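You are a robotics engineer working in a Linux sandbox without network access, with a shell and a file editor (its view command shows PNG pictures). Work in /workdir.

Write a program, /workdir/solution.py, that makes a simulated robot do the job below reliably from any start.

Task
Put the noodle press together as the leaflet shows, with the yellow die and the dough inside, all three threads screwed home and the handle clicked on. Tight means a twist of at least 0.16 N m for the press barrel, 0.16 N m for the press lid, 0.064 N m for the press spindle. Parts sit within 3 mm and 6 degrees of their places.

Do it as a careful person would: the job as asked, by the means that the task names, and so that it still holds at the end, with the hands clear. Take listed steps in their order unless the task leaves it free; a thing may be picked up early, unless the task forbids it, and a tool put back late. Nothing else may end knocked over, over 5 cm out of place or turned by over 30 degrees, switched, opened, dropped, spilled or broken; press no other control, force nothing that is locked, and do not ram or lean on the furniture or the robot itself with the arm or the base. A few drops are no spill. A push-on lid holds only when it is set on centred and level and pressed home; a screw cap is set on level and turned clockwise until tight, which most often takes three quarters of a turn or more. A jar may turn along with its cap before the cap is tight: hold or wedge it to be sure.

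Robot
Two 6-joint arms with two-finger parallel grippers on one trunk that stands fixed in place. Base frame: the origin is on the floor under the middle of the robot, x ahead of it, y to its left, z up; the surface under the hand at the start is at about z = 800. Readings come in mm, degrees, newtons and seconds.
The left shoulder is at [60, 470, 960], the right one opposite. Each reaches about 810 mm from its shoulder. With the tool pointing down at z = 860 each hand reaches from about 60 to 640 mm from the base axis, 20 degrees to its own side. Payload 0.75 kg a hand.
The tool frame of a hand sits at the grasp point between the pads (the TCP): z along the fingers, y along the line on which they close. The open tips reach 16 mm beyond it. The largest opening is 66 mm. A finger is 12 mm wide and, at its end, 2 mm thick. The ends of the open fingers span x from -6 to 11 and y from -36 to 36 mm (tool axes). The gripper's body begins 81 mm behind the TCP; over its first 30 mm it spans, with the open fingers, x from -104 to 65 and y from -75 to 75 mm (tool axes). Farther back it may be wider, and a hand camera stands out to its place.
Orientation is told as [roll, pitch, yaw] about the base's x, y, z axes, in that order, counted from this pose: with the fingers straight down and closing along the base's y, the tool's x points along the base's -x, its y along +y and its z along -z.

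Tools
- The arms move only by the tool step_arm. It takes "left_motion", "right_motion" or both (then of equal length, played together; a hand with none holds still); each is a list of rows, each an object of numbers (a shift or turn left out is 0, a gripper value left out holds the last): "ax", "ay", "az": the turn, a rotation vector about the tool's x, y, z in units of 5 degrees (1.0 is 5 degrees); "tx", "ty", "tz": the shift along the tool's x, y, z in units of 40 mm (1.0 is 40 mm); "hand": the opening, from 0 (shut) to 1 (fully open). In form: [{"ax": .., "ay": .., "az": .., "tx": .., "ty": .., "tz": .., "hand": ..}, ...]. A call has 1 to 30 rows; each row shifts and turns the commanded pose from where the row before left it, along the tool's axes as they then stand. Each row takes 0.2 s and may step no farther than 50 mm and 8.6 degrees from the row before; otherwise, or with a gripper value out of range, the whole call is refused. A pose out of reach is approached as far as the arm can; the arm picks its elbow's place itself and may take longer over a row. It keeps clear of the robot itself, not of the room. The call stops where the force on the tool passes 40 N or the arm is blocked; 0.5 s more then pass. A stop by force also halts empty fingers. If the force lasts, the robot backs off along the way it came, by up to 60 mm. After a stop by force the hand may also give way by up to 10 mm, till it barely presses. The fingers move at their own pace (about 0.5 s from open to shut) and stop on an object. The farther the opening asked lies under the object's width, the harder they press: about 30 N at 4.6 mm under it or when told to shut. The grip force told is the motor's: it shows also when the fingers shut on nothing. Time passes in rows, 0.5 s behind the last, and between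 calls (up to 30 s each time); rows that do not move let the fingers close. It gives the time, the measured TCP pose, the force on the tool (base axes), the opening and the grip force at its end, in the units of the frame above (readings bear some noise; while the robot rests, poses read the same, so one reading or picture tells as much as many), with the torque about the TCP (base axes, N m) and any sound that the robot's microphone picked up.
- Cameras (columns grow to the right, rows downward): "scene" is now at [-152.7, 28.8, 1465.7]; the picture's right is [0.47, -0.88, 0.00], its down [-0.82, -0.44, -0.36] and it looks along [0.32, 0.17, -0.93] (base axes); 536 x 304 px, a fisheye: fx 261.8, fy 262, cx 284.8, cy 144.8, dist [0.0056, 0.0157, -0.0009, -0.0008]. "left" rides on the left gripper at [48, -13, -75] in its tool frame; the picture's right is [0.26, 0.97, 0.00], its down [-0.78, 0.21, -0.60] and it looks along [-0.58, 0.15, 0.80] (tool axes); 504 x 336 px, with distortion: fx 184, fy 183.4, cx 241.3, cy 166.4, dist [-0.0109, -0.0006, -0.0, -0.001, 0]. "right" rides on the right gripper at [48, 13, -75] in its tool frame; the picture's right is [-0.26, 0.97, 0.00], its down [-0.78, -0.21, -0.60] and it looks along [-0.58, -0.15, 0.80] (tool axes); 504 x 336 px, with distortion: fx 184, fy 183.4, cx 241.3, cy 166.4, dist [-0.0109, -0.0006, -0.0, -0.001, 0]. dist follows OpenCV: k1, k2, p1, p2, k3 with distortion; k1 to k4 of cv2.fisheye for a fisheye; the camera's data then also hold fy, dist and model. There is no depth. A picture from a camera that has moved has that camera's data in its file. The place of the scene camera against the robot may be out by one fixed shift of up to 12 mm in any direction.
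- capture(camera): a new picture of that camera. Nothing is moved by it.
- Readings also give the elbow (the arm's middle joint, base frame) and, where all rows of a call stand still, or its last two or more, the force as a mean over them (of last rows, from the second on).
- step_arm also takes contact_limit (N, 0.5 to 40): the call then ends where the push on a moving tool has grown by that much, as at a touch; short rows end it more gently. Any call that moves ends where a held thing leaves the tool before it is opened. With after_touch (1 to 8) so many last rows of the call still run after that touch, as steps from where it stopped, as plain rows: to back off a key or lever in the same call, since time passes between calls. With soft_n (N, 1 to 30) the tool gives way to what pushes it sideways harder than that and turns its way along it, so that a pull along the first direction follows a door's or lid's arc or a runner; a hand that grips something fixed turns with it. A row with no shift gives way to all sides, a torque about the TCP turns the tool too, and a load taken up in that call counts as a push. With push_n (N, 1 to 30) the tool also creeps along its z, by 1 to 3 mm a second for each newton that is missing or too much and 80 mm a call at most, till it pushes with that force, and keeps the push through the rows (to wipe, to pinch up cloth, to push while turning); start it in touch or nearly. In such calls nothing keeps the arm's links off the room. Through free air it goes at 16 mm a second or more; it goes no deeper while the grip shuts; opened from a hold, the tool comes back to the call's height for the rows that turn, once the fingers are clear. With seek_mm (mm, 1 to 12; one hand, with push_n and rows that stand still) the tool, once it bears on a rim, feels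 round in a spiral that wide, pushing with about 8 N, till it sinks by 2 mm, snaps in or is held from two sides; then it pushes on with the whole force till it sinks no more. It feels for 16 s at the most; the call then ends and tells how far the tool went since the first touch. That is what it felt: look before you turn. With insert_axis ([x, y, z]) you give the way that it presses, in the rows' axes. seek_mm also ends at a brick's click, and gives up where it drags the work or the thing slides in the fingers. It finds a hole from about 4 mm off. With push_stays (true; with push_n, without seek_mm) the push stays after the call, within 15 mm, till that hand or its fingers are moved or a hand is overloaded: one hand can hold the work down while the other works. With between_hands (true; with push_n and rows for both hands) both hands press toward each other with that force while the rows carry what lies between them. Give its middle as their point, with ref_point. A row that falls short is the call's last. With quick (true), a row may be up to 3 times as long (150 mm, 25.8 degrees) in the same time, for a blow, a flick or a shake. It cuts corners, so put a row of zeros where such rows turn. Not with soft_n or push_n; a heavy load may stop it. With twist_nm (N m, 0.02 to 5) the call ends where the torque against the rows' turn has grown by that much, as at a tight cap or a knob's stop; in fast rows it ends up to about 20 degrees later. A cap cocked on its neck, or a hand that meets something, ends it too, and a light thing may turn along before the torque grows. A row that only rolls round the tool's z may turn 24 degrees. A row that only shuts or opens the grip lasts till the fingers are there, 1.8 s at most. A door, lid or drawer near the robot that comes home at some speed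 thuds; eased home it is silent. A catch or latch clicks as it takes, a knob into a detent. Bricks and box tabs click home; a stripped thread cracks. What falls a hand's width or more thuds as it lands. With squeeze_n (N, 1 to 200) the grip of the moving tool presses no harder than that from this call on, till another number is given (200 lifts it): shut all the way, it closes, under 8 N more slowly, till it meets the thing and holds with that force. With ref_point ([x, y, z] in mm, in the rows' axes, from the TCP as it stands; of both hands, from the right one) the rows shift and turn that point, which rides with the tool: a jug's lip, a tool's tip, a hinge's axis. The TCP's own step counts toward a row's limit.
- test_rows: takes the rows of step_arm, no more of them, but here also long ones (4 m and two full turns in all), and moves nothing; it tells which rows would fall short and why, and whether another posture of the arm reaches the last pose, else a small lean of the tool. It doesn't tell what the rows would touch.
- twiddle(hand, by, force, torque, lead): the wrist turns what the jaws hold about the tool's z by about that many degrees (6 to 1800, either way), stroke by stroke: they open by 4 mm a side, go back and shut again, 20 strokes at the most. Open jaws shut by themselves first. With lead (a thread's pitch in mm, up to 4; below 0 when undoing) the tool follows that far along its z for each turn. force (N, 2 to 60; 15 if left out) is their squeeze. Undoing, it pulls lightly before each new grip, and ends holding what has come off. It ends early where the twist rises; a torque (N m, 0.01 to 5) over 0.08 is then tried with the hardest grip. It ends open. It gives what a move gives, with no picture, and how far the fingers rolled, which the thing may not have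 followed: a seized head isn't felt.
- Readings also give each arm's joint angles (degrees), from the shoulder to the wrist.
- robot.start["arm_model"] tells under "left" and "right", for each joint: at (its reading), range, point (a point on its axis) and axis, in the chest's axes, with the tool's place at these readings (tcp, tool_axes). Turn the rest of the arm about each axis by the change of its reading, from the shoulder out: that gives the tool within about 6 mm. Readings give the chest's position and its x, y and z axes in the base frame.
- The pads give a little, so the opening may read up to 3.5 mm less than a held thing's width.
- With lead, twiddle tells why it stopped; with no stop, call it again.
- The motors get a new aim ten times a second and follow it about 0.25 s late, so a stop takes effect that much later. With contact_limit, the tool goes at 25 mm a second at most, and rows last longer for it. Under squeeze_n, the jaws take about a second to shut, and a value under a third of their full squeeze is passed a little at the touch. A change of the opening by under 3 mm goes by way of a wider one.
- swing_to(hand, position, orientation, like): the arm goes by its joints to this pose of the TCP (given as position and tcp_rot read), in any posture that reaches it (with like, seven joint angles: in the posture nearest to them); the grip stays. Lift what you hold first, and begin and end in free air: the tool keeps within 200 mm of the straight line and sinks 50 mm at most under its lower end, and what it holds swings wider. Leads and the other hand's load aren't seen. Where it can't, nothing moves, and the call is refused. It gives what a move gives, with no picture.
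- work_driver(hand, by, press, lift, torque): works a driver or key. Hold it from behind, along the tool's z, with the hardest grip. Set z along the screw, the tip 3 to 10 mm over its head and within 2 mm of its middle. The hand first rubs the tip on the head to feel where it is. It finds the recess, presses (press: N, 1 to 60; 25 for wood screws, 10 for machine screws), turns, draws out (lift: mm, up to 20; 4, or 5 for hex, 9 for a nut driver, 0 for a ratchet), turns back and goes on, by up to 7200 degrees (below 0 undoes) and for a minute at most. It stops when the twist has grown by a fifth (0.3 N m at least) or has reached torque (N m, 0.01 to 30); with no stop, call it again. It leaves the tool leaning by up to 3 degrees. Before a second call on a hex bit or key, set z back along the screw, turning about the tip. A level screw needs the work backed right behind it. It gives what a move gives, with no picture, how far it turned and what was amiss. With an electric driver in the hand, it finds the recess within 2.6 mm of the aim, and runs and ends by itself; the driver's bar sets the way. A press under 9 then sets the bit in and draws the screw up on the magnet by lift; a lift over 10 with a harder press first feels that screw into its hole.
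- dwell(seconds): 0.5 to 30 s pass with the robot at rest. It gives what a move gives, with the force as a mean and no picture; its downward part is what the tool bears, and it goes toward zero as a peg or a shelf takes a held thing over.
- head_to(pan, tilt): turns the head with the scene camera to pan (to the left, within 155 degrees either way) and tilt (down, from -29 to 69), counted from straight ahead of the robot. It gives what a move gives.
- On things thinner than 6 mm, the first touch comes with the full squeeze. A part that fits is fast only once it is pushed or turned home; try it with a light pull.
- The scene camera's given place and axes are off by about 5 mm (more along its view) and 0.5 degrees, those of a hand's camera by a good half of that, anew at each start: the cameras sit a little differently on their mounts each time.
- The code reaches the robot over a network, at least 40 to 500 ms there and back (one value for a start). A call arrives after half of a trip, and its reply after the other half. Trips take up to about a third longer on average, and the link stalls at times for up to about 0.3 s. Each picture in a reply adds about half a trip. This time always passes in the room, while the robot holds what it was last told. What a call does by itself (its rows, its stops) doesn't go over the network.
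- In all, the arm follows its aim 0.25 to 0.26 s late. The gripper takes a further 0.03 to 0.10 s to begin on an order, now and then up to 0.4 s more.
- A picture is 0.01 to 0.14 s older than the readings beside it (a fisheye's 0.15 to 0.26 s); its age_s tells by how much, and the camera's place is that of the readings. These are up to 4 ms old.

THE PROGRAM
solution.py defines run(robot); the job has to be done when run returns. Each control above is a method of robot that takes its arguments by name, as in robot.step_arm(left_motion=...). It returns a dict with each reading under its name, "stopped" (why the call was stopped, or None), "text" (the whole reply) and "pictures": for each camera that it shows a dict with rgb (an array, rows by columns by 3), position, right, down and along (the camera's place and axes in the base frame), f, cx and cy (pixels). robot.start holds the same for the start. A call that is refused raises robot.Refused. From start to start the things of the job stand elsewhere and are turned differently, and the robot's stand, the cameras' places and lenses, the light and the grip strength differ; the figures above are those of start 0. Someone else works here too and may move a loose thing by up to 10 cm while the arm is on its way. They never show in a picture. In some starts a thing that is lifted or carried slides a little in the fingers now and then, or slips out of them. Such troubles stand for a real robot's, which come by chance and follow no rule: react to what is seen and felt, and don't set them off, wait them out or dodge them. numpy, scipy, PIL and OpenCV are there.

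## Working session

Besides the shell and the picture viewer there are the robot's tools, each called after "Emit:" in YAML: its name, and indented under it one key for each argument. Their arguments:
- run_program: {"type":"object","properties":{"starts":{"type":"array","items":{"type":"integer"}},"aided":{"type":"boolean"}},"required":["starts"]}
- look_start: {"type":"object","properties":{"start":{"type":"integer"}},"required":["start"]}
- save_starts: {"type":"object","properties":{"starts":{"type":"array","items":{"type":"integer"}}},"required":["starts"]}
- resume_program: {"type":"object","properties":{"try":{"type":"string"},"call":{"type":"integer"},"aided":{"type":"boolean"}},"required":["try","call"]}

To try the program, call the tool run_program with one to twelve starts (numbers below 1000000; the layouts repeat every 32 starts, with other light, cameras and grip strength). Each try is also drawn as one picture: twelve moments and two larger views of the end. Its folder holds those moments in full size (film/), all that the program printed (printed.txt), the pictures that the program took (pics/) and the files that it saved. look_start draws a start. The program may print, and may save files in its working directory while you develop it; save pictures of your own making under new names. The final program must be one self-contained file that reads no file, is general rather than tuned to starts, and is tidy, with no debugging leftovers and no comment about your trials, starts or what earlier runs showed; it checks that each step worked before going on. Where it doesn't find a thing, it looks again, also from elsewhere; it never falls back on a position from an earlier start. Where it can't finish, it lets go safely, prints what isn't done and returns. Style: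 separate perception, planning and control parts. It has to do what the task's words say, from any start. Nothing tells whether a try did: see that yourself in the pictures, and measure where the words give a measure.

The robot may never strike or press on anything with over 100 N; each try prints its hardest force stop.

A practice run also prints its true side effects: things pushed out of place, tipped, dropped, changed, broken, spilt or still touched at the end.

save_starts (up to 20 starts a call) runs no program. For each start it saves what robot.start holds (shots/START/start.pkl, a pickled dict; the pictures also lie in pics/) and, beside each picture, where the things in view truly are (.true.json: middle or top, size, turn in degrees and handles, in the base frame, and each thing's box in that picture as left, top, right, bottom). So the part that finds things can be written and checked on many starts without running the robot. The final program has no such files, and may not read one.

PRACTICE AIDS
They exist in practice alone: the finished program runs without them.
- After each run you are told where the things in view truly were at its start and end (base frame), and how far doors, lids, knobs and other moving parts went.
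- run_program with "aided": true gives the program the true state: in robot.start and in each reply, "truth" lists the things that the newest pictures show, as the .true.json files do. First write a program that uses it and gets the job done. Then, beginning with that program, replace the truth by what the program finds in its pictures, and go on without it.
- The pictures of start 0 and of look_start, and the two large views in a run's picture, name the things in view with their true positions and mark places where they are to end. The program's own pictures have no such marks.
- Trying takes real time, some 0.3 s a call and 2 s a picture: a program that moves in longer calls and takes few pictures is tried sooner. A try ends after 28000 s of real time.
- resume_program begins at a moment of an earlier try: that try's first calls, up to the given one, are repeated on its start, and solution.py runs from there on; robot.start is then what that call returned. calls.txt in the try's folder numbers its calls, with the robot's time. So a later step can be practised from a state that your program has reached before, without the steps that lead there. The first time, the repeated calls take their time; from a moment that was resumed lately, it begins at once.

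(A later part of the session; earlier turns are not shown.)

```bash
cd /workdir; cat src/b_models.py; cat dev/trace.py
```

```text
# ======================================================================================
# Models of the things and of the robot
# ======================================================================================

COUNTER = 800.0
BOARD = 10.0        # the thickness of the boards
DOWN = pose(rotation=np.diag([-1.0, 1.0, -1.0]))
PINCH = shift(1, 0, 11)     # where the fingertips bear, in the tool's frame
SIDEWAYS = pose(rotation=np.array([Y, Z, X]).T)
LEG = [(-72, 0), (72, 0), (72, 8), (30, 62), (-30, 62), (-72, 8)]


@dataclass(frozen=True, eq=False)
class Grip:
    """A way to hold a part: the tool's pose in the part's frame, and the width between the fingers."""
    tool: np.ndarray
    width: float
    cost: float


def grips(height, width, leans, rise=0.0, frame=np.eye(4), cost=0.0):
    """Grips across the axis at a height, the tool leaning from the axis.

    A leaning grip sits higher by rise, and its tips reach past the axis so that the part cannot squirt out.
    """
    return [Grip(frame @ shift(np.sign(lean) * width / 9 * ramp(abs(lean), 0, 45), 0, height + rise * ramp(abs(lean), 0, 45))
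                 @ turn(Y, -lean) @ DOWN @ inv(PINCH), width, cost + abs(lean) / 90 + 0.4 * (lean < 0)) for lean in leans]


@dataclass(frozen=True, eq=False)
class Part:
    """A thing on the counter. It stands on z = 0; a part of the press has its axis along z, the way it goes in."""
    name: str
    solids: list
    sure: float             # the score from which a fit to the pictures is believed
    tilts: tuple = (0,)     # at which it may come to rest
    turns: float = 0.0      # the range of turns about its axis that look different
    grips: list = ()        # the first is the plain one from above

    @cached_property
    def skin(self):
        return np.vstack([solid.skin(max(7, solid.ball[1] / 8)) for solid in self.solids])

    @cached_property
    def height(self):
        return self.skin[:, 2].max()

    def middle(self, where):
        return apply(where, Z * self.height / 2)

    def upended(self, where):
        return where @ shift(z=self.height) @ turn(X, 180)

    def lowest(self, where):
        return apply(where, self.skin)[:, 2].min()

    def resting(self, tilted, bearing=0.0):
        """The pose in which it rests on z = 0 with its middle over the origin."""
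        where = turn(Z, bearing) @ turn(X, tilted) @ shift(z=-self.height / 2)
        return shift(z=-self.lowest(where)) @ where

    @cached_property
    def postures(self):
        """Resting poses, close enough together to find any other from."""
        radius = np.linalg.norm(self.skin - Z * self.height / 2, axis=1).max()
        found = []
        for angle in self.tilts:
            span = 360 if angle % 180 else self.turns
            count = np.radians(span) * radius / 9 * (1 if self.turns else np.sin(np.radians(angle)))
            bearings = np.linspace(-span / 2, span / 2, max(1, round(count)), endpoint=False)
            found += [self.resting(angle, bearing) for bearing in bearings]
        return found


LEANS = (0, 15, 30, 40, 50, 60, -15, -30, -45)
STEEP = (75, 90, -60, -90)
BACKWARDS = (125, 140, -135)

STAND = Part("stand", [Solid("red", 62, 70, polygon=rounded_rectangle(85, 40, 12)),
                       Solid("red", 69.6, 83.6, polygon=LEG, frame=SIDEWAYS, ribs=True),
                       Solid("red", -83.6, -69.6, polygon=LEG, frame=SIDEWAYS, ribs=True),
                       Solid("steel", 70, 82, 21.7, bore=16.1)],
             0.55, turns=180, grips=grips(79.5, 43.4, (0, 15, 30), rise=3))
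PLATE_RIM = STAND.solids[0].edges(np.zeros(3), 25)[0]
DIE = Part("die", [Solid("yellow", 0, 6.8, 15.2), Solid("yellow", 6.8, 15.5, 22, fillet=0.2)],
           0.55, (0, 24, 90, 156, 180), grips=grips(14.5, 44, LEANS) + grips(12, 44, STEEP + BACKWARDS))
BARREL = Part("barrel", [Solid("steel", 0, 89, 25.5, bore=22.6), Solid("steel", 89, 100.3, 25.5, bore=22.6)],
              0.5, (0, 12, 90), grips=grips(78, 51.2, LEANS + STEEP, rise=-14))
DOUGH = Part("dough", [Solid("beige", 0, 49.3, 20.4, fillet=2.7)],
             0.45, (0, 22, 48, 70, 90), grips=grips(43, 41, LEANS + STEEP, rise=-4))
PISTON = Part("piston", [Solid("black", 0, 10.7, 22.3, fillet=0.2), Solid("black", 10.7, 23, 11.3, fillet=0.5)],
              0.4, (0, 21, 90, 138, 180),
              grips=grips(20, 22, LEANS, rise=2.5) + grips(7, 44, STEEP + BACKWARDS + (45, -45), cost=1))
LID = Part("lid", [Solid("red", 0, 17.3, 29.1), Solid("red", 17.3, 31.6, 12.6, bore=6.7)],
           0.45, (0, 15, 90, 140, 180),
           grips=grips(27.5, 26, LEANS, rise=3) + grips(10, 59.2, STEEP + BACKWARDS + (45, -45), cost=1))
SPINDLE = Part("spindle", [Solid("steel", 0, 63, 5.8), Solid("steel", 63, 78.5, 12.5), Solid("steel", 78.5, 92, 4.9)],
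               0.36, (0, 84), grips=grips(69, 26, LEANS + STEEP, rise=1.5))
HANDLE = Part("handle", [Solid("black", 0, 31.6, 11.8, fillet=0.5),
                         Solid("brown", -56.5, 56.5, 7.8, frame=shift(z=24) @ SIDEWAYS, fillet=3.5)],
              0.38, (0, 90, 180), turns=180,
              grips=grips(20, 24, LEANS + BACKWARDS, rise=2) + [
                  grip for roll, flip in product((-90, 90), (0, 180))
                  for grip in grips(2, 16, (0, 30), frame=shift(26, 0, 24) @ turn(X, roll) @ turn(Z, flip), cost=1.5)])
PARTS = (DIE, LID, HANDLE, BARREL, DOUGH, PISTON, SPINDLE)      # the plainest to see first

LEAFLET = Part("leaflet", [Solid("white", -210, 210, polygon=face, frame=turn(Z, -90) @ SIDEWAYS, ribs=True)
                           for face in (rectangle(-96, 96, 0, 1), [(-96, 0), (-95, 0), (39, 265), (38, 265)])],
               0.4, turns=30)
HOLDER = Part("holder", [Solid("white", 0, 30, 12, bore=6)], 0.3)


@dataclass(frozen=True)
class Step:
    """A step of the leaflet. Levels are those of the part's foot over the counter."""
    part: Part
    rim: float              # where it may first touch the press
    rest: float             # where it rests once it is set on
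    home: float             # where it ends
    leeway: float           # by how much it may be higher than rest and still count as set on
    twist: float = 0.0      # N m, for a thread
    pitch: float = 0.0

    @property
    def inside(self):
        """Whether the part goes into the barrel."""
        return self.rim - self.rest > 20

    @property
    def hover(self):
        """The level at which it is lined up; a part that goes inside is hard to tell from the barrel's mouth near it."""
        return self.rim + (36 if self.inside else 20)

    def entered(self, where, within):
        """Whether a part at that pose in the stand's frame has gone on; where its level cannot tell, it has to be centred."""
        return where[2, 3] < self.rest + self.leeway and (self.rest + self.leeway < self.rim or norm(where[:2, 3]) < within)

    def holds(self, fit):
        """Whether a fit in the stand's frame shows the part set on: centred, upright and low enough."""
        middle = self.part.middle(fit.pose)
        return (fit.score > 0.25 and norm(middle[:2]) < 4 and tilt(fit.pose) < 8
                and self.home - 5 < fit.pose[2, 3] < self.rest + min(self.leeway, 5) + 1)


STEPS = (Step(DIE, 82, 76, 76, 3),
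         Step(BARREL, 92, 79, 70, 4, twist=0.22, pitch=3),
         Step(DOUGH, 170, 92, 92, 60),
         Step(PISTON, 170, 142, 142, 20),
         Step(LID, 170, 167, 158, 3, twist=0.22, pitch=3),
         Step(SPINDLE, 189, 187, 167, 4.5, twist=0.1, pitch=5),
         Step(HANDLE, 259, 248, 245, 5))
HANDHOLDS = {STAND: STAND.grips, BARREL: grips(28, 51.2, (0, 15, 30), frame=shift(z=70))}     # for sliding the press

MAX_OPENING = 66.0

# One finger in the tool's frame, with y counted from its inner face, and the rest of the gripper.
FINGER = [Hull([(8, 0.3, 17.5), (-2, 0.1, 17), (8, 2.3, 16), (-2, 2.3, 16), (17, 24, -30), (18, 4, -30),
                (-26, 6.5, -50), (-22, 22, -50), (17, 30, -50), (18, 6, -50)]),
          Hull([(17, 4, -30), (17, 24, -30), (25, 5, -39), (25, 25, -39), (29, 6, -47), (29, 26, -47),
                (29, 6, -56), (29, 26, -56), (24, 8, -80), (24, 30, -80), (-25, 6.5, -50), (-22, 26, -50),
                (-18, 10, -80), (-18, 30, -80)])]
PALM = [box(-32, 30, -75, 75, -115, -78), box(-108, -32, -24, 24, -148, -90), box(30, 68, -28, 28, -115, -70),
        box(-30, 45, -35, 35, -215, -115)]
# The three edges of a finger that its camera sees against the room.
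FINGER_EDGES = [((6.0, 0.4, 17.5), (0.1, 0.2, 17.0), 6), ((-3.4, 0.5, 12.8), (-18.7, 4.7, -30.0), 24),
                ((8.6, 1.9, 14.9), (12.4, 12.5, -6.1), 16)]
BASE_FRONT = 182.0
TRUNK = [box(-300, 125, -560, 560, 700, 900), box(-300, BASE_FRONT, -620, 620, 700, 815)]
MIRROR = np.diag([1.0, -1.0, 1.0, 1.0])


def fingers(opening):
    one = placed(FINGER, shift(y=max(opening, 0) / 2))
    return one + placed(one, MIRROR)


class Arm:
    """Kinematics of one arm as its motors tell them."""

    def __init__(self, side, start):
        model = start["arm_model"][side]
        points = np.array(model["point"]) + start["chest position"]
        self.shoulder, elbow, wrist = points[1], points[3], points[5]
        self.upper, self.fore = norm(elbow - self.shoulder), norm(wrist - elbow)
        self.hand = norm(np.array(model["tcp"]) + start["chest position"] - wrist)
        self.mirror = np.sign(model["axis"][0][2])
        forward = rot(Z * self.mirror * model["at"][0])[:, 0]
        upper = elbow - self.shoulder
        self.crank = np.degrees(np.arctan2(upper @ forward, upper[2])) - model["at"][1]
        self.low, self.high = np.delete(np.array(model["range"]), 2, axis=0).T

    def links(self, q):
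        """The elbow, the wrist and the tool's pose."""
        base = rot(Z * self.mirror * q[0])
        elbow = self.shoulder + base @ rot(Y * (q[1] + self.crank))[:, 2] * self.upper
        fore = base @ rot(Y * (q[1] + q[2]))
        wrist = elbow + fore[:, 2] * self.fore
        tool = fore @ rot(Z * self.mirror * q[3]) @ rot(Y * q[4]) @ rot(Z * self.mirror * q[5])
        return elbow, wrist, pose(wrist + tool[:, 2] * self.hand, tool)

    def forward(self, q):
        return self.links(q)[2]

    def inverse(self, tool):
        """Joint angles with the elbow up and the forearm least rolled; None beyond the arm's length."""
        wrist = tool[:3, 3] - tool[:3, 2] * self.hand - self.shoulder
        span = norm(wrist)
        if not 120 < span < self.upper + self.fore - 0.5:
            return None
        base = heading(wrist)
        raised = np.degrees(np.arccos((self.upper ** 2 + span ** 2 - self.fore ** 2) / (2 * self.upper * span)))
        bent = np.degrees(np.arccos((span ** 2 - self.upper ** 2 - self.fore ** 2) / (2 * self.upper * self.fore)))
        shoulder, elbow = angle_between(wrist, Z) - raised - self.crank, bent + self.crank
        rest = (rot(Z * base) @ rot(Y * (shoulder + elbow))).T @ tool[:3, :3]
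        roll, pitch, spin = heading(rest[:, 2]), angle_between(rest[:, 2], Z), heading([-rest[2, 0], rest[2, 1]])
        if abs(roll) > 90 and pitch < 60:
            roll, pitch, spin = wrap(roll + 180), -pitch, wrap(spin + 180)
        return np.array([self.mirror * base, shoulder, elbow, self.mirror * roll, pitch, self.mirror * spin])

    def room(self, q):
        """How far the joints are from their ends and the elbow from being stretched."""
        return min((q - self.low).min(), (self.high - q).min(), q[2] - self.crank - 12)

    def loads(self, q):
        """Rough torques of the arm's weight on the shoulder and the elbow (N m)."""
        elbow, wrist, tool = self.links(q)
        ahead = rot(Z * self.mirror * q[0])[:, 0]
        masses = np.array([0.8, 0.8, 0.9]) * 9.81e-3
        levers = np.array([(self.shoulder + elbow) / 2, (elbow + wrist) / 2, wrist + 80 * tool[:3, 2]]) @ ahead
        return np.array([masses @ (levers - self.shoulder @ ahead), masses[1:] @ (levers[1:] - elbow @ ahead)])
# ---- development tracing ----
import pickle,time,os,traceback,builtins
np.set_printoptions(precision=1,suppress=True,linewidth=200)
NAMES={'noodle press stand':'stand','yellow noodle die':'die','dough log':'dough','press piston':'piston','press barrel':'barrel','press lid':'lid','press spindle':'spindle','press handle':'handle'}
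SPY=None
class Spy:
    def __init__(s,robot):
        s._r=robot; s.start=robot.start; s.Refused=robot.Refused; s.f=open('log.txt','w',buffering=1); s.n=0; s.truth={}; s._note(robot.start); s.shots=[]; s.t=0; s.job=None; s.depth=0
    def _note(s,rep):
        for t in rep.get('truth') or []: s.truth[NAMES.get(t['name'],t['name'])]=t
    def p(s,*a): builtins.print(*a,file=s.f)
    def __getattr__(s,name):
        fn=getattr(s._r,name)
        def call(**kw):
            rep=fn(**kw); s._note(rep); s.t=rep.get('t',s.t)
            if name!='test_rows': s.n+=1
            side=kw.get('hand') or ('left' if 'left_motion' in kw else 'right' if 'right_motion' in kw else 'left' if name=='dwell' else None)
            opts={k[:7]:(len(v) if k.endswith('motion') else np.round(v,2).tolist() if isinstance(v,(list,float)) else v) for k,v in kw.items()}
            if name=='twiddle' or 'push_n' in kw: open('texts.txt','a').write(f"#{s.n} {rep['text'][:1500]}\n")
            if side and name!='test_rows':
                ex={k:v for k,v in rep.items() if not k.startswith(('left_','right_','chest','head','left j','right j','stops so','stopped in')) and k not in('text','t','stopped','pictures','truth')}
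                s.p(f'  #{s.n}',rep['t'],name[:4],opts,rep[side+'_position'],rep[side+'_tcp_rot'],'F',rep[side+'_ft_force'],'T',rep[side+'_ft_torque'],'o',rep[side+'_opening'],rep[side+'_finger_force'],rep['stopped'] or '',ex or '')
            elif name=='capture': s.p(f'  #{s.n} capture',kw['camera'],len(s.shots)); s.shots.append(dict(n=s.n,cam=kw['camera'],pic=rep['pictures'][kw['camera']],truth=rep.get('truth'),fits=[]))
            else: s.p(f'  #{s.n}',name,opts)
            return rep
        return call
def print(*a):
    SPY.p('PRINT',SPY.t,*a); builtins.print(f'[{SPY.t:.0f}]',*a)
def TR(part):
    t=SPY.truth.get(part.name)
    return f"T{np.array(t['centre']).astype(int)} t{t['tilt']:.0f} y{t['yaw']:.0f} z{t['foot_top_z'][0]-800:.0f}" if t else ''
def PS(part,w): return f"{part.middle(w)} t{tilt(w):.0f}"
def wrapm(owner,name,after=None,before=None):
    fn=owner[name] if isinstance(owner,dict) else getattr(owner,name)
    def w(*a,**k):
        if before: SPY.p('>',name,before(*a,**k))
        t=time.process_time(); r=fn(*a,**k); t=time.process_time()-t
        if after:
            m=after(r,*a,**k)
            if m is not None: SPY.p(name,m,f'cpu{t:.1f}' if t>.5 else '')
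        return r
    if isinstance(owner,dict): owner[name]=w
    else: setattr(owner,name,w)
def keep(name,solids,w,view=None):
    shot=getattr(view,'shot',None) or SPY.shots[-1]
    shot['fits'].append((name,solids,inv(view.camera)@w))
def _look(r,h):
    r.shot=SPY.shots[-1]; r.shot.update(camera=r.camera,q=h.q,opening=h.opening,tool=h.tool,load=h.load and (h.load.part.name,h.load.pose),places={p.name:w for p,w in SPY.job.scene.places.items()},fitted={p.name:w for p,w in SPY.job.scene.fitted.items()},fast=[p.name for p in SPY.job.scene.fast],stand=SPY.job.scene.stand)
def G(g): return 'none' if g is None else f"{g.side} w{g.grip.width} lean{tilt(g.grip.tool@DOWN):.0f} tool-tilt{tilt(g.tool@DOWN):.0f} hd{heading(g.tool[:3,2]):.0f}"
def _ex(r,part,views,centre,reach,*a,**k):
    if reach==30: return
    for v in views: keep(part.name,part.solids,r.pose,v)
    return f"{part.name} r{reach} s{r.score:.2f} {PS(part,r.pose)} {TR(part)}"
def _refine(r,views,solids,*a,**k):
    who=sys._getframe(2).f_code.co_name
    if who=='pick':
        keep('pick',solids,r.pose,views[-1]); return f"pick n{len(views)} s{r.score:.2f} sh{r.share:.2f} d{offset(a[0],r.pose)}"
import sys
g_=globals()
wrapm(Hand,'look',_look)
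wrapm(g_,'examine',_ex)
wrapm(g_,'refine',_refine)
wrapm(g_,'refit_held',lambda r,v,part,tool,held,*a:(keep('held',part.solids,tool@r.pose,v),f"{part.name} s{r.score:.2f} sh{r.share:.2f} d{offset(held,r.pose)} {PS(part,tool@r.pose)} {TR(part)}")[1])
wrapm(g_,'find_large',lambda r,v,part,*a:f"{part.name} s{r.score:.2f} {r.pose[:3,3]} y{heading(r.pose[:3,0]):.0f}")
wrapm(Scene,'find',lambda r,s,part,*v:f"{part.name} s{r.score:.2f} {PS(part,r.pose)} {TR(part)}")
wrapm(Scene,'find_press',lambda r,s,v,c:(keep('press',s.landmark(),r.pose,v),f"s{r.score:.2f} sh{r.share:.2f} d{offset(s.stand@shift(z=80),r.pose@shift(z=80))} at{s.stand[:2,3]} y{heading(s.stand[:3,0]):.1f} {TR(STAND)}")[1])
wrapm(Scene,'find_on_press',lambda r,s,step,v,seat:(keep('on',step.part.solids,seat@r.pose,v),f"{step.part.name} s{r.score:.2f} sh{r.share:.2f} {r.pose[:3,3]} t{tilt(r.pose):.1f} {TR(step.part)}")[1])
wrapm(Calibration,'observe',lambda r,*a:None if r else 'REJECTED')
wrapm(Ground,'__init__',lambda r,s,*a:f"edge {s.edge}")
wrapm(Reach,'route',lambda r,*a,**k:'NO ROUTE' if r is None else f'{len(r)}' if len(r)>1 else None)
wrapm(Planner,'direct',lambda r,*a:f"{r[0]:.2f} {G(r[1])}")
wrapm(Planner,'relay',lambda r,*a:f"{r[0]:.2f} {G(r[1])}")
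wrapm(Planner,'turning',lambda r,*a:None if r and tilt(r.where)<1 else G(r))
def PROBE(j,step,hand):
    if not SPY.truth: return
    for k in range(24):
        hand.call([{'az':.5},STILL,STILL]); r=hand.reply; j.robot.capture(camera='left')
        SPY.p('probe',step.part.name,k,f"q6 {hand.q[5]:.1f} Tz {hand.torque@hand.arm.forward(hand.q)[:3,2]:.3f}",[SPY.truth[n]['yaw'] for n in ('stand','barrel','lid','spindle')],r.get('heard') or '')
        if abs(hand.torque[2])>{'barrel':.6,'lid':.5,'spindle':.4}[step.part.name]: break
wrapm(Planner,'dragging',lambda r,s,g:None if s.site_cost(s.scene.stand[:3,3])<1 else f"now {s.site_cost(s.scene.stand[:3,3]):.2f} "+('stay' if r is None else f"by {r[1]} {s.site_cost(s.scene.stand[:3,3]+r[1]):.2f} {G(r[0])}"))
wrapm(Planner,'lowest_level',lambda r,*a:f"{r}")
wrapm(Hand,'approach',lambda r,h,goal:f"{r} {offset(goal,h.tool)}")
wrapm(Job,'lower',lambda r,j,h,w,free,end,*a:f"(to {end:.0f}) rel{(inv(w)@h.tool@h.load.pose)[:3,3]}")
wrapm(Job,'sight',lambda r,j,h,*a,**k:f"rel{(inv(r)@h.tool@h.load.pose)[:3,3]} t{tilt(inv(r)@h.tool@h.load.pose):.1f}" if h.load else None)
for n_ in ('carry_out','set_on','screw','click'): wrapm(Job,n_,before=lambda j,step,*a:f"{step.part.name} t={SPY.t} cpu={time.process_time():.0f}")
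for n_ in ('put_down','recover','release'): wrapm(Job,n_,before=lambda *a:'')
_init=Job.__init__
def _init2(j,robot): _init(j,robot); SPY.job=j
Job.__init__=_init2
_run=run
def run(robot):
    global SPY
    SPY=Spy(robot)
    try: _run(SPY)
    except Exception: SPY.p(traceback.format_exc()); raise
    finally:
        SPY.p('END t',SPY.t,'cpu',time.process_time())
        for s in SPY.shots: s['fits']=[(n,[dict(so.__dict__) for so in sol],w) for n,sol,w in s['fits']]
        pickle.dump(SPY.shots,open('shots.pkl','wb'))
        if SPY.job:
            c=SPY.job.calibration; pickle.dump(dict(state=c.state,cov=c.covariance,mounts=c.mounts,truth=SPY.truth,start={k:v for k,v in robot.start.items() if k!='pictures'},ground=SPY.job.scene.ground and SPY.job.scene.ground.__dict__),open('cal.pkl','wb'))
```

```bash
cd /workdir; cat src/a_geometry.py
```

```text
"""Puts the noodle press together: die, barrel, dough, piston, lid, spindle, handle.

The file has five parts: geometry, models of the things, perception, planning and control,
followed by the job itself. Lengths are in mm, angles in degrees, poses are 4 x 4 matrices.
"""
from copy import copy
from dataclasses import dataclass, field
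from functools import cached_property, lru_cache
from itertools import islice, product

import cv2
import numpy as np
from scipy.optimize import least_squares
from scipy.spatial import ConvexHull
from scipy.spatial.transform import Rotation

# ======================================================================================
# Geometry
# ======================================================================================

X, Y, Z = np.eye(3)


def unit(v):
    v = np.asarray(v, float)
    return v / np.maximum(np.linalg.norm(v, axis=-1, keepdims=True), 1e-12)


def norm(v):
    return float(np.linalg.norm(v))


def ramp(values, low, high):
    return np.clip((values - low) / (high - low), 0, 1)


def rot(vector):
    """Rotation matrix of a rotation vector."""
    return cv2.Rodrigues(np.radians(np.asarray(vector, float)))[0]


def rotvec(matrix):
    return Rotation.from_matrix(matrix[:3, :3]).as_rotvec(degrees=True)


def pose(position=(0, 0, 0), rotation=None):
    out = np.eye(4)
    out[:3, 3] = position
    if rotation is not None:
        out[:3, :3] = rotation[:3, :3]
    return out


def shift(x=0.0, y=0.0, z=0.0):
    return pose((x, y, z))


def turn(axis, angle):
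    return pose(rotation=rot(np.asarray(axis, float) * angle))


def inv(t):
    return pose(-t[:3, :3].T @ t[:3, 3], t[:3, :3].T)


def apply(t, points):
    return np.asarray(points, float) @ t[:3, :3].T + t[:3, 3]


def nudge(t, step):
    """The pose moved by a shift and a rotation vector, both in its own axes."""
    return t @ pose(step[:3], rot(step[3:]))


def offset(a, b):
    """The step that nudges pose a into pose b."""
    d = inv(a) @ b
    return np.concatenate([d[:3, 3], rotvec(d)])


def angle_between(a, b):
    return float(np.degrees(np.arctan2(norm(np.cross(a, b)), np.dot(a, b))))


def swing(a, b):
    """The shortest rotation that takes direction a to direction b."""
    axis = np.cross(a, b)
    if norm(axis) < 1e-9:
        axis = np.cross(a, X if abs(a[0]) < 0.9 else Y)
    return rot(unit(axis) * angle_between(a, b))


def heading(v):
    return float(np.degrees(np.arctan2(v[1], v[0])))


def wrap(angle, period=360.0):
    return (angle + period / 2) % period - period / 2


def tilt(t):
    return angle_between(t[:3, 2], Z)


def about(point, rotation):
    """The motion that turns about a point."""
    return pose(point, rotation) @ pose(-np.asarray(point))


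class Solid:
    """A convex prism along its own z: a cylinder (with a bore and rounded rims, if any) or an extruded polygon."""

    def __init__(self, colour, z0, z1, radius=0.0, bore=0.0, polygon=None, frame=None, ribs=False, fillet=0.0):
        self.colour, self.z0, self.z1, self.radius, self.bore, self.fillet = colour, z0, z1, radius, bore, fillet
        self.frame = np.eye(4) if frame is None else frame
        self.to_own = inv(self.frame)
        self.ribs = ribs
        self.polygon = None if polygon is None else np.array(polygon, float)
        if polygon is not None:
            self.sides = np.roll(self.polygon, -1, 0) - self.polygon
            self.normals = unit(self.sides[:, ::-1] * [1, -1])
            self.levels = (self.normals * self.polygon).sum(1)

    @cached_property
    def ball(self):
        """The middle and the radius of a sphere round the solid."""
        across = self.radius or np.linalg.norm(self.polygon, axis=1).max()
        return apply(self.frame, Z * (self.z0 + self.z1) / 2), np.hypot(across, (self.z1 - self.z0) / 2)

    def _loop(self, spacing, radius):
        """Points round the cross-section, and the outward normals there."""
        if self.polygon is None:
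            count = max(10, int(2 * np.pi * radius / spacing))
            angles = np.arange(count) * 2 * np.pi / count
            normals = np.column_stack([np.cos(angles), np.sin(angles)])
            return normals * radius, normals
        lengths = np.linalg.norm(self.sides, axis=1)
        ends = np.cumsum(lengths)
        along = np.arange(spacing / 2, ends[-1], spacing)
        side = np.searchsorted(ends, along)
        share = 1 - (ends[side] - along) / lengths[side]
        return self.polygon[side] + self.sides[side] * share[:, None], self.normals[side]

    def edges(self, eye, spacing):
        """Edge samples as seen from the eye: points, tangents, ways off the solid, and shifts due to rounding."""
        eye = apply(self.to_own, eye)
        found = []
        for radius, side in ((self.radius, 1), (self.bore, -1))[:2 if self.bore else 1]:
            xy, normals = self._loop(spacing, radius)
            flat = np.zeros(len(xy))
            tangents = np.column_stack([-normals[:, 1], normals[:, 0], flat])
            for z, up in ((self.z0, -1), (self.z1, 1)):
                points = np.column_stack([xy, flat + z])
                outward = np.column_stack([side * normals, flat + (up if side > 0 else 0)])
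                rounding = np.zeros_like(points)
                if self.fillet and side > 0:
                    across = unit(np.cross(tangents, points - eye))
                    share = (across * outward).sum(1, keepdims=True)
                    rounding = self.fillet * (np.where(np.abs(share) > 1, across * np.sign(share), unit(outward)) - outward)
                found.append((points, tangents, outward, rounding))
        if self.polygon is not None:
            corners = self.polygon if self.ribs else []
            outward = unit(self.normals + np.roll(self.normals, 1, 0))
        elif norm(eye[:2]) > self.radius:
            spread = np.arccos(self.radius / norm(eye[:2]))
            angles = np.arctan2(eye[1], eye[0]) + np.array([spread, -spread])
            outward = np.column_stack([np.cos(angles), np.sin(angles)])
            corners = outward * self.radius
        else:
            corners = outward = []
        length = self.z1 - self.z0 - 2 * self.fillet
        count = max(1, int(length / spacing))
        ladder = np.outer(self.z0 + self.fillet + (np.arange(count) + 0.5) * length / count, Z)
        for corner, out in zip(corners, outward):
            found.append((ladder + [*corner, 0], 0 * ladder + Z, 0 * ladder + [*out, 0], 0 * ladder))
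        points, *directions = (np.concatenate(column) for column in zip(*found))
        return apply(self.frame, points), *(direction @ self.frame[:3, :3].T for direction in directions)

    def entry(self, eye, points, margin=0.0, hollow=False):
        """Where the rays from the eye through the points enter (1 is at the point; inf is a miss)."""
        eye = apply(self.to_own, eye)
        rays = apply(self.to_own, points) - eye
        normals, levels = np.array([Z, -Z]), np.array([self.z1, -self.z0])
        if self.polygon is not None:
            normals = np.vstack([normals, np.c_[self.normals, np.zeros(len(self.normals))]])
            levels = np.concatenate([levels, self.levels])
        slope = rays @ normals.T
        slope[np.abs(slope) < 1e-9] = 1e-9
        cross = (levels + margin - normals @ eye) / slope
        near = np.maximum(np.where(slope < 0, cross, 0).max(1), 0)
        far = np.where(slope > 0, cross, np.inf).min(1)
        if self.polygon is None:
            a = np.maximum((rays[:, :2] ** 2).sum(1), 1e-9)
            middle = -(rays[:, :2] @ eye[:2]) / a
            outer, inner = (np.sqrt(np.maximum(middle ** 2 - (eye[:2] @ eye[:2] - radius ** 2) / a, 0))
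                            for radius in (self.radius + margin, self.bore))
            near, far = np.maximum(near, middle - outer), np.minimum(far, middle + outer)
            if hollow:
                near = np.where(np.abs(near - middle) < inner, middle + inner, near)
        return np.where(near < far, near, np.inf)

    def distance(self, points):
        """Signed distance of the points from the solid (exact enough near it)."""
        own = apply(self.to_own, points)
        if self.polygon is None:
            radial = np.hypot(own[:, 0], own[:, 1])
            across = np.maximum(radial - self.radius, self.bore - radial if self.bore else -np.inf)
        else:
            across = (own[:, :2] @ self.normals.T - self.levels).max(1)
        along = np.maximum(own[:, 2] - self.z1, self.z0 - own[:, 2])
        return np.where((across > 0) & (along > 0), np.hypot(across, along), np.maximum(across, along))

    def skin(self, spacing):
        """Points on the side faces and the ends."""
        xy, _ = self._loop(spacing, self.radius)
        middle = xy.mean(0)
        heights = np.linspace(self.z0, self.z1, max(2, int((self.z1 - self.z0) / spacing) + 1))
        layers = [np.c_[xy, np.full(len(xy), z)] for z in heights]
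        layers += [np.c_[(xy[::2] + middle) / 2, np.full(len(xy[::2]), z)] for z in (self.z0, self.z1)]
        return apply(self.frame, np.vstack(layers))

    def moved(self, t):
        return Solid(self.colour, self.z0, self.z1, self.radius, self.bore, self.polygon, t @ self.frame, self.ribs,
                     self.fillet)


class Hull:
    """The convex hull of some points."""

    def __init__(self, corners):
        self.corners = np.array(corners, float)
        hull = ConvexHull(self.corners)
        self.faces = hull.simplices
        self.planes = np.unique(hull.equations.round(5), axis=0)

    @property
    def ball(self):
        middle = self.corners.mean(0)
        return middle, np.linalg.norm(self.corners - middle, axis=1).max()

    def entry(self, eye, points, margin=0.0, hollow=False):
        slope = (points - eye) @ self.planes[:, :3].T
        slope[np.abs(slope) < 1e-9] = 1e-9
        cross = (margin - self.planes @ np.r_[eye, 1]) / slope
        near = np.where(slope < 0, cross, 0).max(1).clip(0)
        return np.where(near < np.where(slope > 0, cross, np.inf).min(1), near, np.inf)

    def distance(self, points):
        return (points @ self.planes[:, :3].T + self.planes[:, 3]).max(1)

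    def skin(self, spacing):
        points = [self.corners]
        for face in self.corners[self.faces]:
            count = int(np.ceil(np.linalg.norm(face - np.roll(face, 1, 0), axis=1).max() / spacing))
            shares = [(i, j, count - i - j) for i in range(count + 1) for j in range(count + 1 - i)]
            points.append(np.array(shares) / count @ face)
        points = np.vstack(points)
        return points[np.sort(np.unique(np.round(points / spacing), axis=0, return_index=True)[1])]

    def moved(self, t):
        other = copy(self)
        other.corners, other.planes = apply(t, self.corners), self.planes @ inv(t)
        return other


def box(x0, x1, y0, y1, z0, z1):
    return Hull([(x, y, z) for x in (x0, x1) for y in (y0, y1) for z in (z0, z1)])


def placed(solids, t):
    return [solid.moved(t) for solid in solids]


def rectangle(x0, x1, y0, y1):
    return [(x0, y0), (x1, y0), (x1, y1), (x0, y1)]


def rounded_rectangle(half_x, half_y, corner):
    return [((half_x - corner) * sx + corner * np.cos(a), (half_y - corner) * sy + corner * np.sin(a))
            for k, (sx, sy) in enumerate([(1, 1), (-1, 1), (-1, -1), (1, -1)])
            for a in np.radians(90 * k + np.array([0, 30, 60, 90]))]
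```

```bash
cd /workdir; sed -n 1,330p src/c_vision.py
```

```text
# ======================================================================================
# Perception: pictures and fitting models to them
# ======================================================================================

BORDER = 70
COMPASS = np.array([(np.cos(angle), np.sin(angle)) for angle in np.arange(12) * np.pi / 6])
SKEWS = [np.radians(np.cross(axis, np.eye(3))) for axis in (X, Y, Z)]


def blur(image, sigma):
    return cv2.GaussianBlur(image, (0, 0), sigma)


def sample(image, uv):
    """Bilinear values of an image at an array of pixel positions."""
    grid = np.ascontiguousarray(uv, np.float32).reshape(uv.shape[0], -1, 2)
    values = cv2.remap(image, grid, None, cv2.INTER_LINEAR, borderMode=cv2.BORDER_REPLICATE)
    return values.reshape(uv.shape[:-1] + image.shape[2:])


def told_pose(picture):
    """The camera's pose as the robot tells it."""
    u, _, v = np.linalg.svd(np.array([picture["right"], picture["down"], picture["along"]]).T)
    return pose(picture["position"], u @ v)


class View:
    """A picture, the best estimate of its camera's pose, and the things that stand in front of the scene."""

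    def __init__(self, picture, camera, screens=()):
        self.rgb = picture["rgb"]
        self.size = np.array(self.rgb.shape[1::-1])
        self.focal = np.array([picture["f"], picture.get("fy", picture["f"])])
        self.centre = np.array([picture["cx"], picture["cy"]])
        self.dist = np.array(picture["dist"], float)
        self.fisheye = picture["model"] == "fisheye"
        self.camera = camera
        self.screens = list(screens)

    @property
    def eye(self):
        return self.camera[:3, 3]

    def move(self, camera):
        """Corrects the camera's pose; what rides with the camera goes along."""
        self.screens = placed(self.screens, camera @ inv(self.camera))
        self.camera = camera

    def project(self, points):
        """Pixel positions of points in the base frame."""
        own = (np.asarray(points, float) - self.eye) @ self.camera[:3, :3]
        k = self.dist
        if self.fisheye:
            across = np.maximum(np.hypot(own[..., 0], own[..., 1]), 1e-9)
            angle = np.arctan2(across, own[..., 2])
            bent = angle * np.polyval([k[3], k[2], k[1], k[0], 1], angle ** 2)
            return own[..., :2] * (bent / across)[..., None] * self.focal + self.centre
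        x, y = np.moveaxis(np.clip(own[..., :2] / np.maximum(own[..., 2:], 1.0), -3, 3), -1, 0)
        square = x * x + y * y
        gain = 1 + square * (k[0] + square * (k[1] + square * k[4]))
        return np.stack([x * gain + 2 * k[2] * x * y + k[3] * (square + 2 * x * x),
                         y * gain + k[2] * (square + 2 * y * y) + 2 * k[3] * x * y], -1) * self.focal + self.centre

    def rays(self, uv):
        """Directions in the base frame along which the pixels look."""
        flat = (np.asarray(uv, float) - self.centre) / self.focal
        radius = np.maximum(np.linalg.norm(flat, axis=-1, keepdims=True), 1e-9)
        straight = radius
        for _ in range(4):
            straight = radius / (1 + self.dist[0] * straight ** 2 + self.dist[1] * straight ** 4)
        angle = straight if self.fisheye else np.arctan(straight)
        return np.concatenate([flat / radius * np.sin(angle), np.cos(angle)], -1) @ self.camera[:3, :3].T

    def on_level(self, uv, height):
        rays = self.rays(uv)
        return self.eye + rays * (height - self.eye[2]) / np.minimum(rays[..., 2:], -1e-3)

    def shows(self, points, screens=()):
        """Which of the points are in the picture and not hidden."""
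        uv = self.project(points)
        seen = ((points - self.eye) @ self.camera[:3, 2] > 15) & ((uv > 3) & (uv < self.size - 4)).all(1)
        for solid in self.screens + list(screens):
            seen &= solid.entry(self.eye, points, 0.8, hollow=True) > 1
        return seen

    @cached_property
    def lab(self):
        return blur(cv2.cvtColor(self.rgb.astype(np.float32) / 255, cv2.COLOR_RGB2Lab), 0.7)

    @cached_property
    def colours(self):
        """For each colour of the models, how well each pixel matches it. Most of a picture is grey."""
        red, green, blue = np.moveaxis(np.log(blur(self.rgb.astype(np.float32), 0.8) + 2), 2, 0)
        redness, warmth, light = red - green, (red + green) / 2 - blue, np.exp((red + green + blue) / 3)
        redness, warmth, light = redness - np.median(redness), warmth - np.median(warmth), light / np.percentile(light, 97)
        grey = ramp(np.hypot(redness, 0.8 * (warmth + 0.04)), 0.25, 0.1)
        return {"yellow": ramp(warmth - 1.8 * np.abs(redness), 0.02, 0.25) * ramp(warmth, 0.25, 0.45) * ramp(redness, 0, 0.08),
                "red": ramp(redness, 0.25, 0.55) * ramp(warmth / np.maximum(redness, 0.1), 1.1, 0.8),
                "brown": ramp(redness, 0.12, 0.25) * ramp(redness, 0.9, 0.65) * ramp(warmth / np.maximum(redness, 0.1), 0.4, 0.65)
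                * ramp(warmth / np.maximum(redness, 0.1), 2.0, 1.4),
                "beige": ramp(warmth + redness, 0.07, 0.15) * ramp(warmth + redness, 0.6, 0.4) * ramp(light, 0.2, 0.35),
                "white": ramp(np.hypot(redness, 0.8 * warmth), 0.35, 0.2) * ramp(light, 0.2, 0.4),
                "black": grey * (0.3 + 0.7 * ramp(light, 0.55, 0.3)) * ramp(warmth, 0.12, 0.02),
                "steel": (0.4 + 0.6 * grey) * (0.4 + 0.6 * ramp(light, 0.95, 0.75)) * (0.5 + 0.5 * ramp(light, 0.12, 0.25))}

    @cached_property
    def grain(self):
        return edge_directions(self.lab, 2.0)

    def covered(self, solids):
        """A mask of the pixels that those convex solids cover."""
        mask = np.zeros(self.rgb.shape[:2], np.float32)
        for solid in solids:
            points = solid.skin(12)
            points = points[(points - self.eye) @ self.camera[:3, 2] > 3]
            if len(points) > 2:
                cv2.fillConvexPoly(mask, cv2.convexHull(self.project(points).round().astype(np.int32)), 1.0)
        return mask


def gradients(image):
    return [cv2.Scharr(image, cv2.CV_32F, *order) / 16 for order in ((1, 0), (0, 1))]


def edge_directions(lab, faint):
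    """Per pixel the cosine and sine of twice the edge normal's angle, scaled down where the edge is faint."""
    dx, dy = gradients(lab)
    xx, yy, xy = (blur((a * b).sum(2), 0.7) for a, b in ((dx, dx), (dy, dy), (dx, dy)))
    return np.stack([xx - yy, 2 * xy], -1) / (xx + yy + faint ** 2)[..., None]


def doubled(normals):
    return np.column_stack([normals[:, 0] ** 2 - normals[:, 1] ** 2, 2 * normals[:, 0] * normals[:, 1]])


@dataclass
class Outline:
    """Visible edge samples of a shape in a view."""
    points: np.ndarray      # in the shape's own frame
    uv: np.ndarray
    normals: np.ndarray     # in the picture, leading off the solid
    inside: np.ndarray      # index of the solid seen on the inner side
    outside: np.ndarray     # and on the outer side; -1 is the background
    share: float            # how much of the outline is in sight

    def __len__(self):
        return len(self.uv)

    @property
    def weights(self):
        """Edges against the background count most, edges within the shape may well not show."""
        return np.where(self.outside < 0, 1.0, 0.4)


def outline(view, solids, where, screens=(), pixels=3.0, whole=False):
    """The shape's edges; with whole, also those that are hidden by other things or out of the picture."""
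    eye = apply(inv(where), view.eye)
    spacing = pixels * max(norm(eye - solids[0].ball[0]), 70) / view.focal[0]
    edges = [np.concatenate(column) for column in zip(*(solid.edges(eye, spacing) for solid in solids))]
    facing = np.min([solid.entry(eye, edges[0], -0.15) for solid in solids], 0) > 0.999
    seen = facing if whole else facing & view.shows(apply(where, edges[0]), screens)
    points, tangents, outward, rounding = (column[seen] for column in edges)
    across = unit(np.cross(tangents, points - eye))
    across *= np.where((across * outward).sum(1) < 0, -1, 1)[:, None]
    across *= 0.7 * np.linalg.norm(points - eye, axis=1)[:, None] / view.focal[0]
    entries = np.array([solid.entry(eye, np.vstack([points - across, points + across])) for solid in solids])
    hit = np.where(np.isfinite(entries.min(0)), entries.argmin(0), -1)
    points = points + rounding
    uv, along, off = view.project(apply(where, np.array([points, points + 0.1 * tangents, points + across])))
    normals = unit((along - uv)[:, ::-1] * [1, -1])
    normals *= np.where(((off - uv) * normals).sum(1) < 0, -1, 1)[:, None]
    return Outline(points, uv, normals, hit[:len(points)], hit[len(points):], seen.sum() / max(facing.sum(), 1))


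def find_edges(view, uv, normals, sigma):
    """For each sample, the distance along its normal to the likeliest edge, and the faith in that edge."""
    steps = np.arange(-1, 1.001, 1 / np.ceil(max(7, 5 * sigma + 2))) * np.ceil(max(7, 5 * sigma + 2)) / 2
    profiles = sample(view.lab, uv[:, None] + normals[:, None] * steps[:, None])
    slope = np.linalg.norm(profiles[:, 2:] - profiles[:, :-2], axis=2)
    before, here, after = slope[:, :-2], slope[:, 1:-1], slope[:, 2:]
    peak = (here >= before) & (here > after)
    place = steps[2:-2] + peak * 0.25 * (before - after) / np.minimum(before - 2 * here + after, -1e-6)
    weight = peak * here ** 2.5 / (here ** 2 + 2.5 ** 2) * np.exp(-0.5 * (place / sigma) ** 2)
    total = weight.sum(1)
    return (weight * place).sum(1) / (total + 1e-9), total / (total + 0.5)


@dataclass
class Fit:
    pose: np.ndarray
    score: float = 0.0      # how well the edges and the colours agree with the pictures, up to 1
    share: float = 0.0      # how much of the shape is in sight
    evidence: float = 0.0   # the length of the edges that were found, less those that were not
    information: np.ndarray = field(default_factory=lambda: np.zeros((6, 6)))

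    @property
    def merit(self):
        """For choosing between postures at one place."""
        return self.score * self.evidence


def agreement(view, solids, line, strict):
    """How well a picture shows an outline (edges that run its way, the right colours inside): score and evidence.

    With strict, the outline also has to show on every side.
    """
    across = np.array([(sample(view.grain, line.uv + line.normals * step) * doubled(line.normals)).sum(1)
                       for step in (-0.6, 0, 0.6)]).max(0)
    colour = np.zeros(len(line))
    for index, solid in enumerate(solids):
        colour += (line.inside == index) * sample(view.colours[solid.colour], line.uv - 2.2 * line.normals)
    tint = np.sqrt(colour.sum() / max((line.inside >= 0).sum(), 1))
    sides = (line.normals @ COMPASS.T > 0.85) & (line.outside < 0)[:, None]
    weakest = np.min((across @ sides + 0.6) / (sides.sum(0) + 1.5))
    closed = 0.6 + 0.4 * ramp(weakest, 0.0, 0.4) if strict else 1.0
    return max(np.average(across, weights=line.weights), 0) * tint * closed, (across - 0.3).sum() * tint


def refine(views, solids, guess, spread=(30, 30, 30, 8, 8, 8), sigmas=(4, 3, 2, 1.5, 1, 1, 0.8), screens=(), slack=0.0,
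           strict=False):
    """Moves a shape till its edges lie on those in the views.

    spread tells how far the guess may be off, slack how far the other cameras may be off against the last.
    """
    prior = np.diag(1 / np.square(np.concatenate([spread, np.full(3 * len(views) - 3, max(slack, 1e-3))])))
    where, shifts = guess, np.zeros((len(views), 3))
    information, lines = 0 * prior, []
    for sigma in sigmas:
        lines = [(k, view, outline(view, solids, where @ pose(shifts[k]), screens)) for k, view in enumerate(views)]
        lines = [(k, view, line) for k, view, line in lines if len(line) >= 8]
        if not lines:
            return Fit(guess)
        for _ in range(2):
            information, pull = 0 * prior, np.zeros(len(prior))
            for k, view, line in lines:
                moves = [0 * line.points + axis for axis in (X, Y, Z)] + [line.points @ skew for skew in SKEWS]
                moved = view.project(apply(where, line.points + shifts[k] + 0.01 * np.array(moves + [0 * line.points])))
                line.uv = moved[-1]
                pixels = 0.8 + (sigma - 0.8) * np.clip(view.focal[0] / norm(apply(where, solids[0].ball[0]) - view.eye), 0.4, 2)
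                error, faith = find_edges(view, line.uv, line.normals, pixels)
                jacobian = np.zeros((len(line), len(prior) + 3))
                jacobian[:, :6] = ((moved[:-1] - line.uv) * line.normals).sum(2).T / 0.01
                jacobian[:, 6 + 3 * k:9 + 3 * k] = jacobian[:, :3]
                jacobian = jacobian[:, :-3]
                weight = faith * np.where(line.inside == line.outside, 0.4, 1) / (1.5 * pixels) ** 2
                information += jacobian.T @ (jacobian * weight[:, None])
                pull += jacobian.T @ (weight * error)
            back = np.concatenate([offset(where, guess), -shifts[:-1].ravel()])
            step = np.linalg.solve(information + prior, pull + prior @ back)
            where = nudge(where, step[:6])
            shifts[:-1] += step[6:].reshape(-1, 3)
    shares = [line.share for _, _, line in lines]
    scores, evidence = np.array([agreement(view, solids, line, strict) for _, view, line in lines]).T
    return Fit(where, np.average(scores, weights=shares), max(shares), evidence.sum(), information[:6, :6])


def likelihood(where):
    """Things mostly stand the right way up."""
    return 1.0 - 0.08 * ramp(tilt(where), 35, 60) - 0.12 * ramp(tilt(where), 100, 130)


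def search(view, part, centres, reach, screens=()):
    """Tries the part's postures at all places within reach of the centres; gives fits, the best first."""
    distance = np.median([norm(centre - view.eye) for centre in centres])
    scale = min(1.0, distance / view.focal[0] / 2.4)
    clear = 1 - view.covered(view.screens + list(screens))

    def shrunk(image):
        small = cv2.resize(image, None, fx=scale, fy=scale, interpolation=cv2.INTER_AREA)
        return cv2.copyMakeBorder(small, *[BORDER] * 4, cv2.BORDER_CONSTANT, value=0)

    def small(uv):
        return np.round((uv + 0.5) * scale - 0.5 + BORDER).astype(int)

    lab = cv2.resize(view.lab, None, fx=scale, fy=scale, interpolation=cv2.INTER_AREA)
    grain = cv2.copyMakeBorder(edge_directions(lab, 2.0), *[BORDER] * 4, cv2.BORDER_CONSTANT, value=0)
    maps = [grain @ np.float32(direction) * shrunk(clear) for direction in COMPASS]
    maps = np.array(maps + [shrunk(view.colours[solid.colour] * clear) for solid in part.solids])
    found = []
    for centre in centres:
        corners = small(view.project(centre + reach * np.array([X + Y, X - Y, Y - X, -X - Y]) + Z * part.height / 3))
        low, high = np.maximum(corners.min(0), BORDER), np.minimum(corners.max(0), np.array(maps.shape[:0:-1]) - BORDER)
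        if (high - low).min() < 2 or maps[12:, low[1] - 6:high[1] + 6, low[0] - 6:high[0] + 6].max((1, 2)).min() < 0.4:
            continue
        windows = np.lib.stride_tricks.sliding_window_view(maps, tuple(high - low)[::-1], axis=(1, 2))
        limit = np.array(windows.shape[2:0:-1]) - 1
        for posture in part.postures:
            where = pose(centre) @ posture
            line = outline(view, part.solids, where, pixels=2 / scale, whole=True)
            middle = view.project(part.middle(where))
            on, inner = (np.clip(small(uv) - small(middle) + low, 0, limit)
                         for uv in (line.uv, line.uv - line.normals * 1.3 / scale))
            bins = np.round(np.arctan2(line.normals[:, 1], line.normals[:, 0]) * 12 / np.pi).astype(int) % 12
            edges = np.tensordot(np.float32(line.weights / line.weights.sum()), windows[bins, on[:, 1], on[:, 0]], 1)
            votes = edges * windows[12 + line.inside[::2].clip(0), inner[::2, 1], inner[::2, 0]].mean(0)
            peak = np.array(np.unravel_index(votes.argmax(), votes.shape)[::-1]) + low
            place = view.on_level(middle + (peak - small(middle)) / scale, part.middle(where)[2])
            found.append(Fit(pose(place - part.middle(where)) @ where, votes.max() * likelihood(where)))
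    return sorted(found, key=lambda fit: -fit.score)


def distinct(part, fits, count, per_place):
    """The first fits that differ from each other, with no more than per_place at one place."""
    kept = []
    for fit in fits:
        near = [other for other in kept if norm(part.middle(other.pose) - part.middle(fit.pose)) < 22]
        if len(near) < per_place and all(angle_between(other.pose[:3, 2], fit.pose[:3, 2]) > 14 for other in near):
            kept.append(fit)
            if len(kept) == count:
                break
    return kept


def examine(part, views, centre, reach, screens=(), slack=1.5, guesses=()):
    """The best fit of the part near a place, in any posture, as judged by all the views."""
    found = [fit.pose for view in views[-2:] for fit in distinct(part, search(view, part, [centre], reach, screens), 4, 3)]
    fits = [refine(views, part.solids, where, (10, 10, 10, 12, 12, 12), (5, 3, 2, 1.5, 1, 0.8), screens, slack, strict=True)
            for where in found + list(guesses)]
    return max(fits, key=lambda fit: fit.merit * likelihood(fit.pose), default=Fit(pose(centre)))


def witnesses(part, where, views, screens, count=3):
    """The views that show a part best and from different sides, the best last."""
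    middle, points = part.middle(where), apply(where, part.skin[::len(part.skin) // 20 + 1])
    costs = {view: abs(norm(view.eye - middle) - 220) / 150 + 6 * (1 - share)
             for view in views if (share := view.shows(points, screens).mean()) > 0.6}
    chosen = []
    while costs and len(chosen) < count:
```

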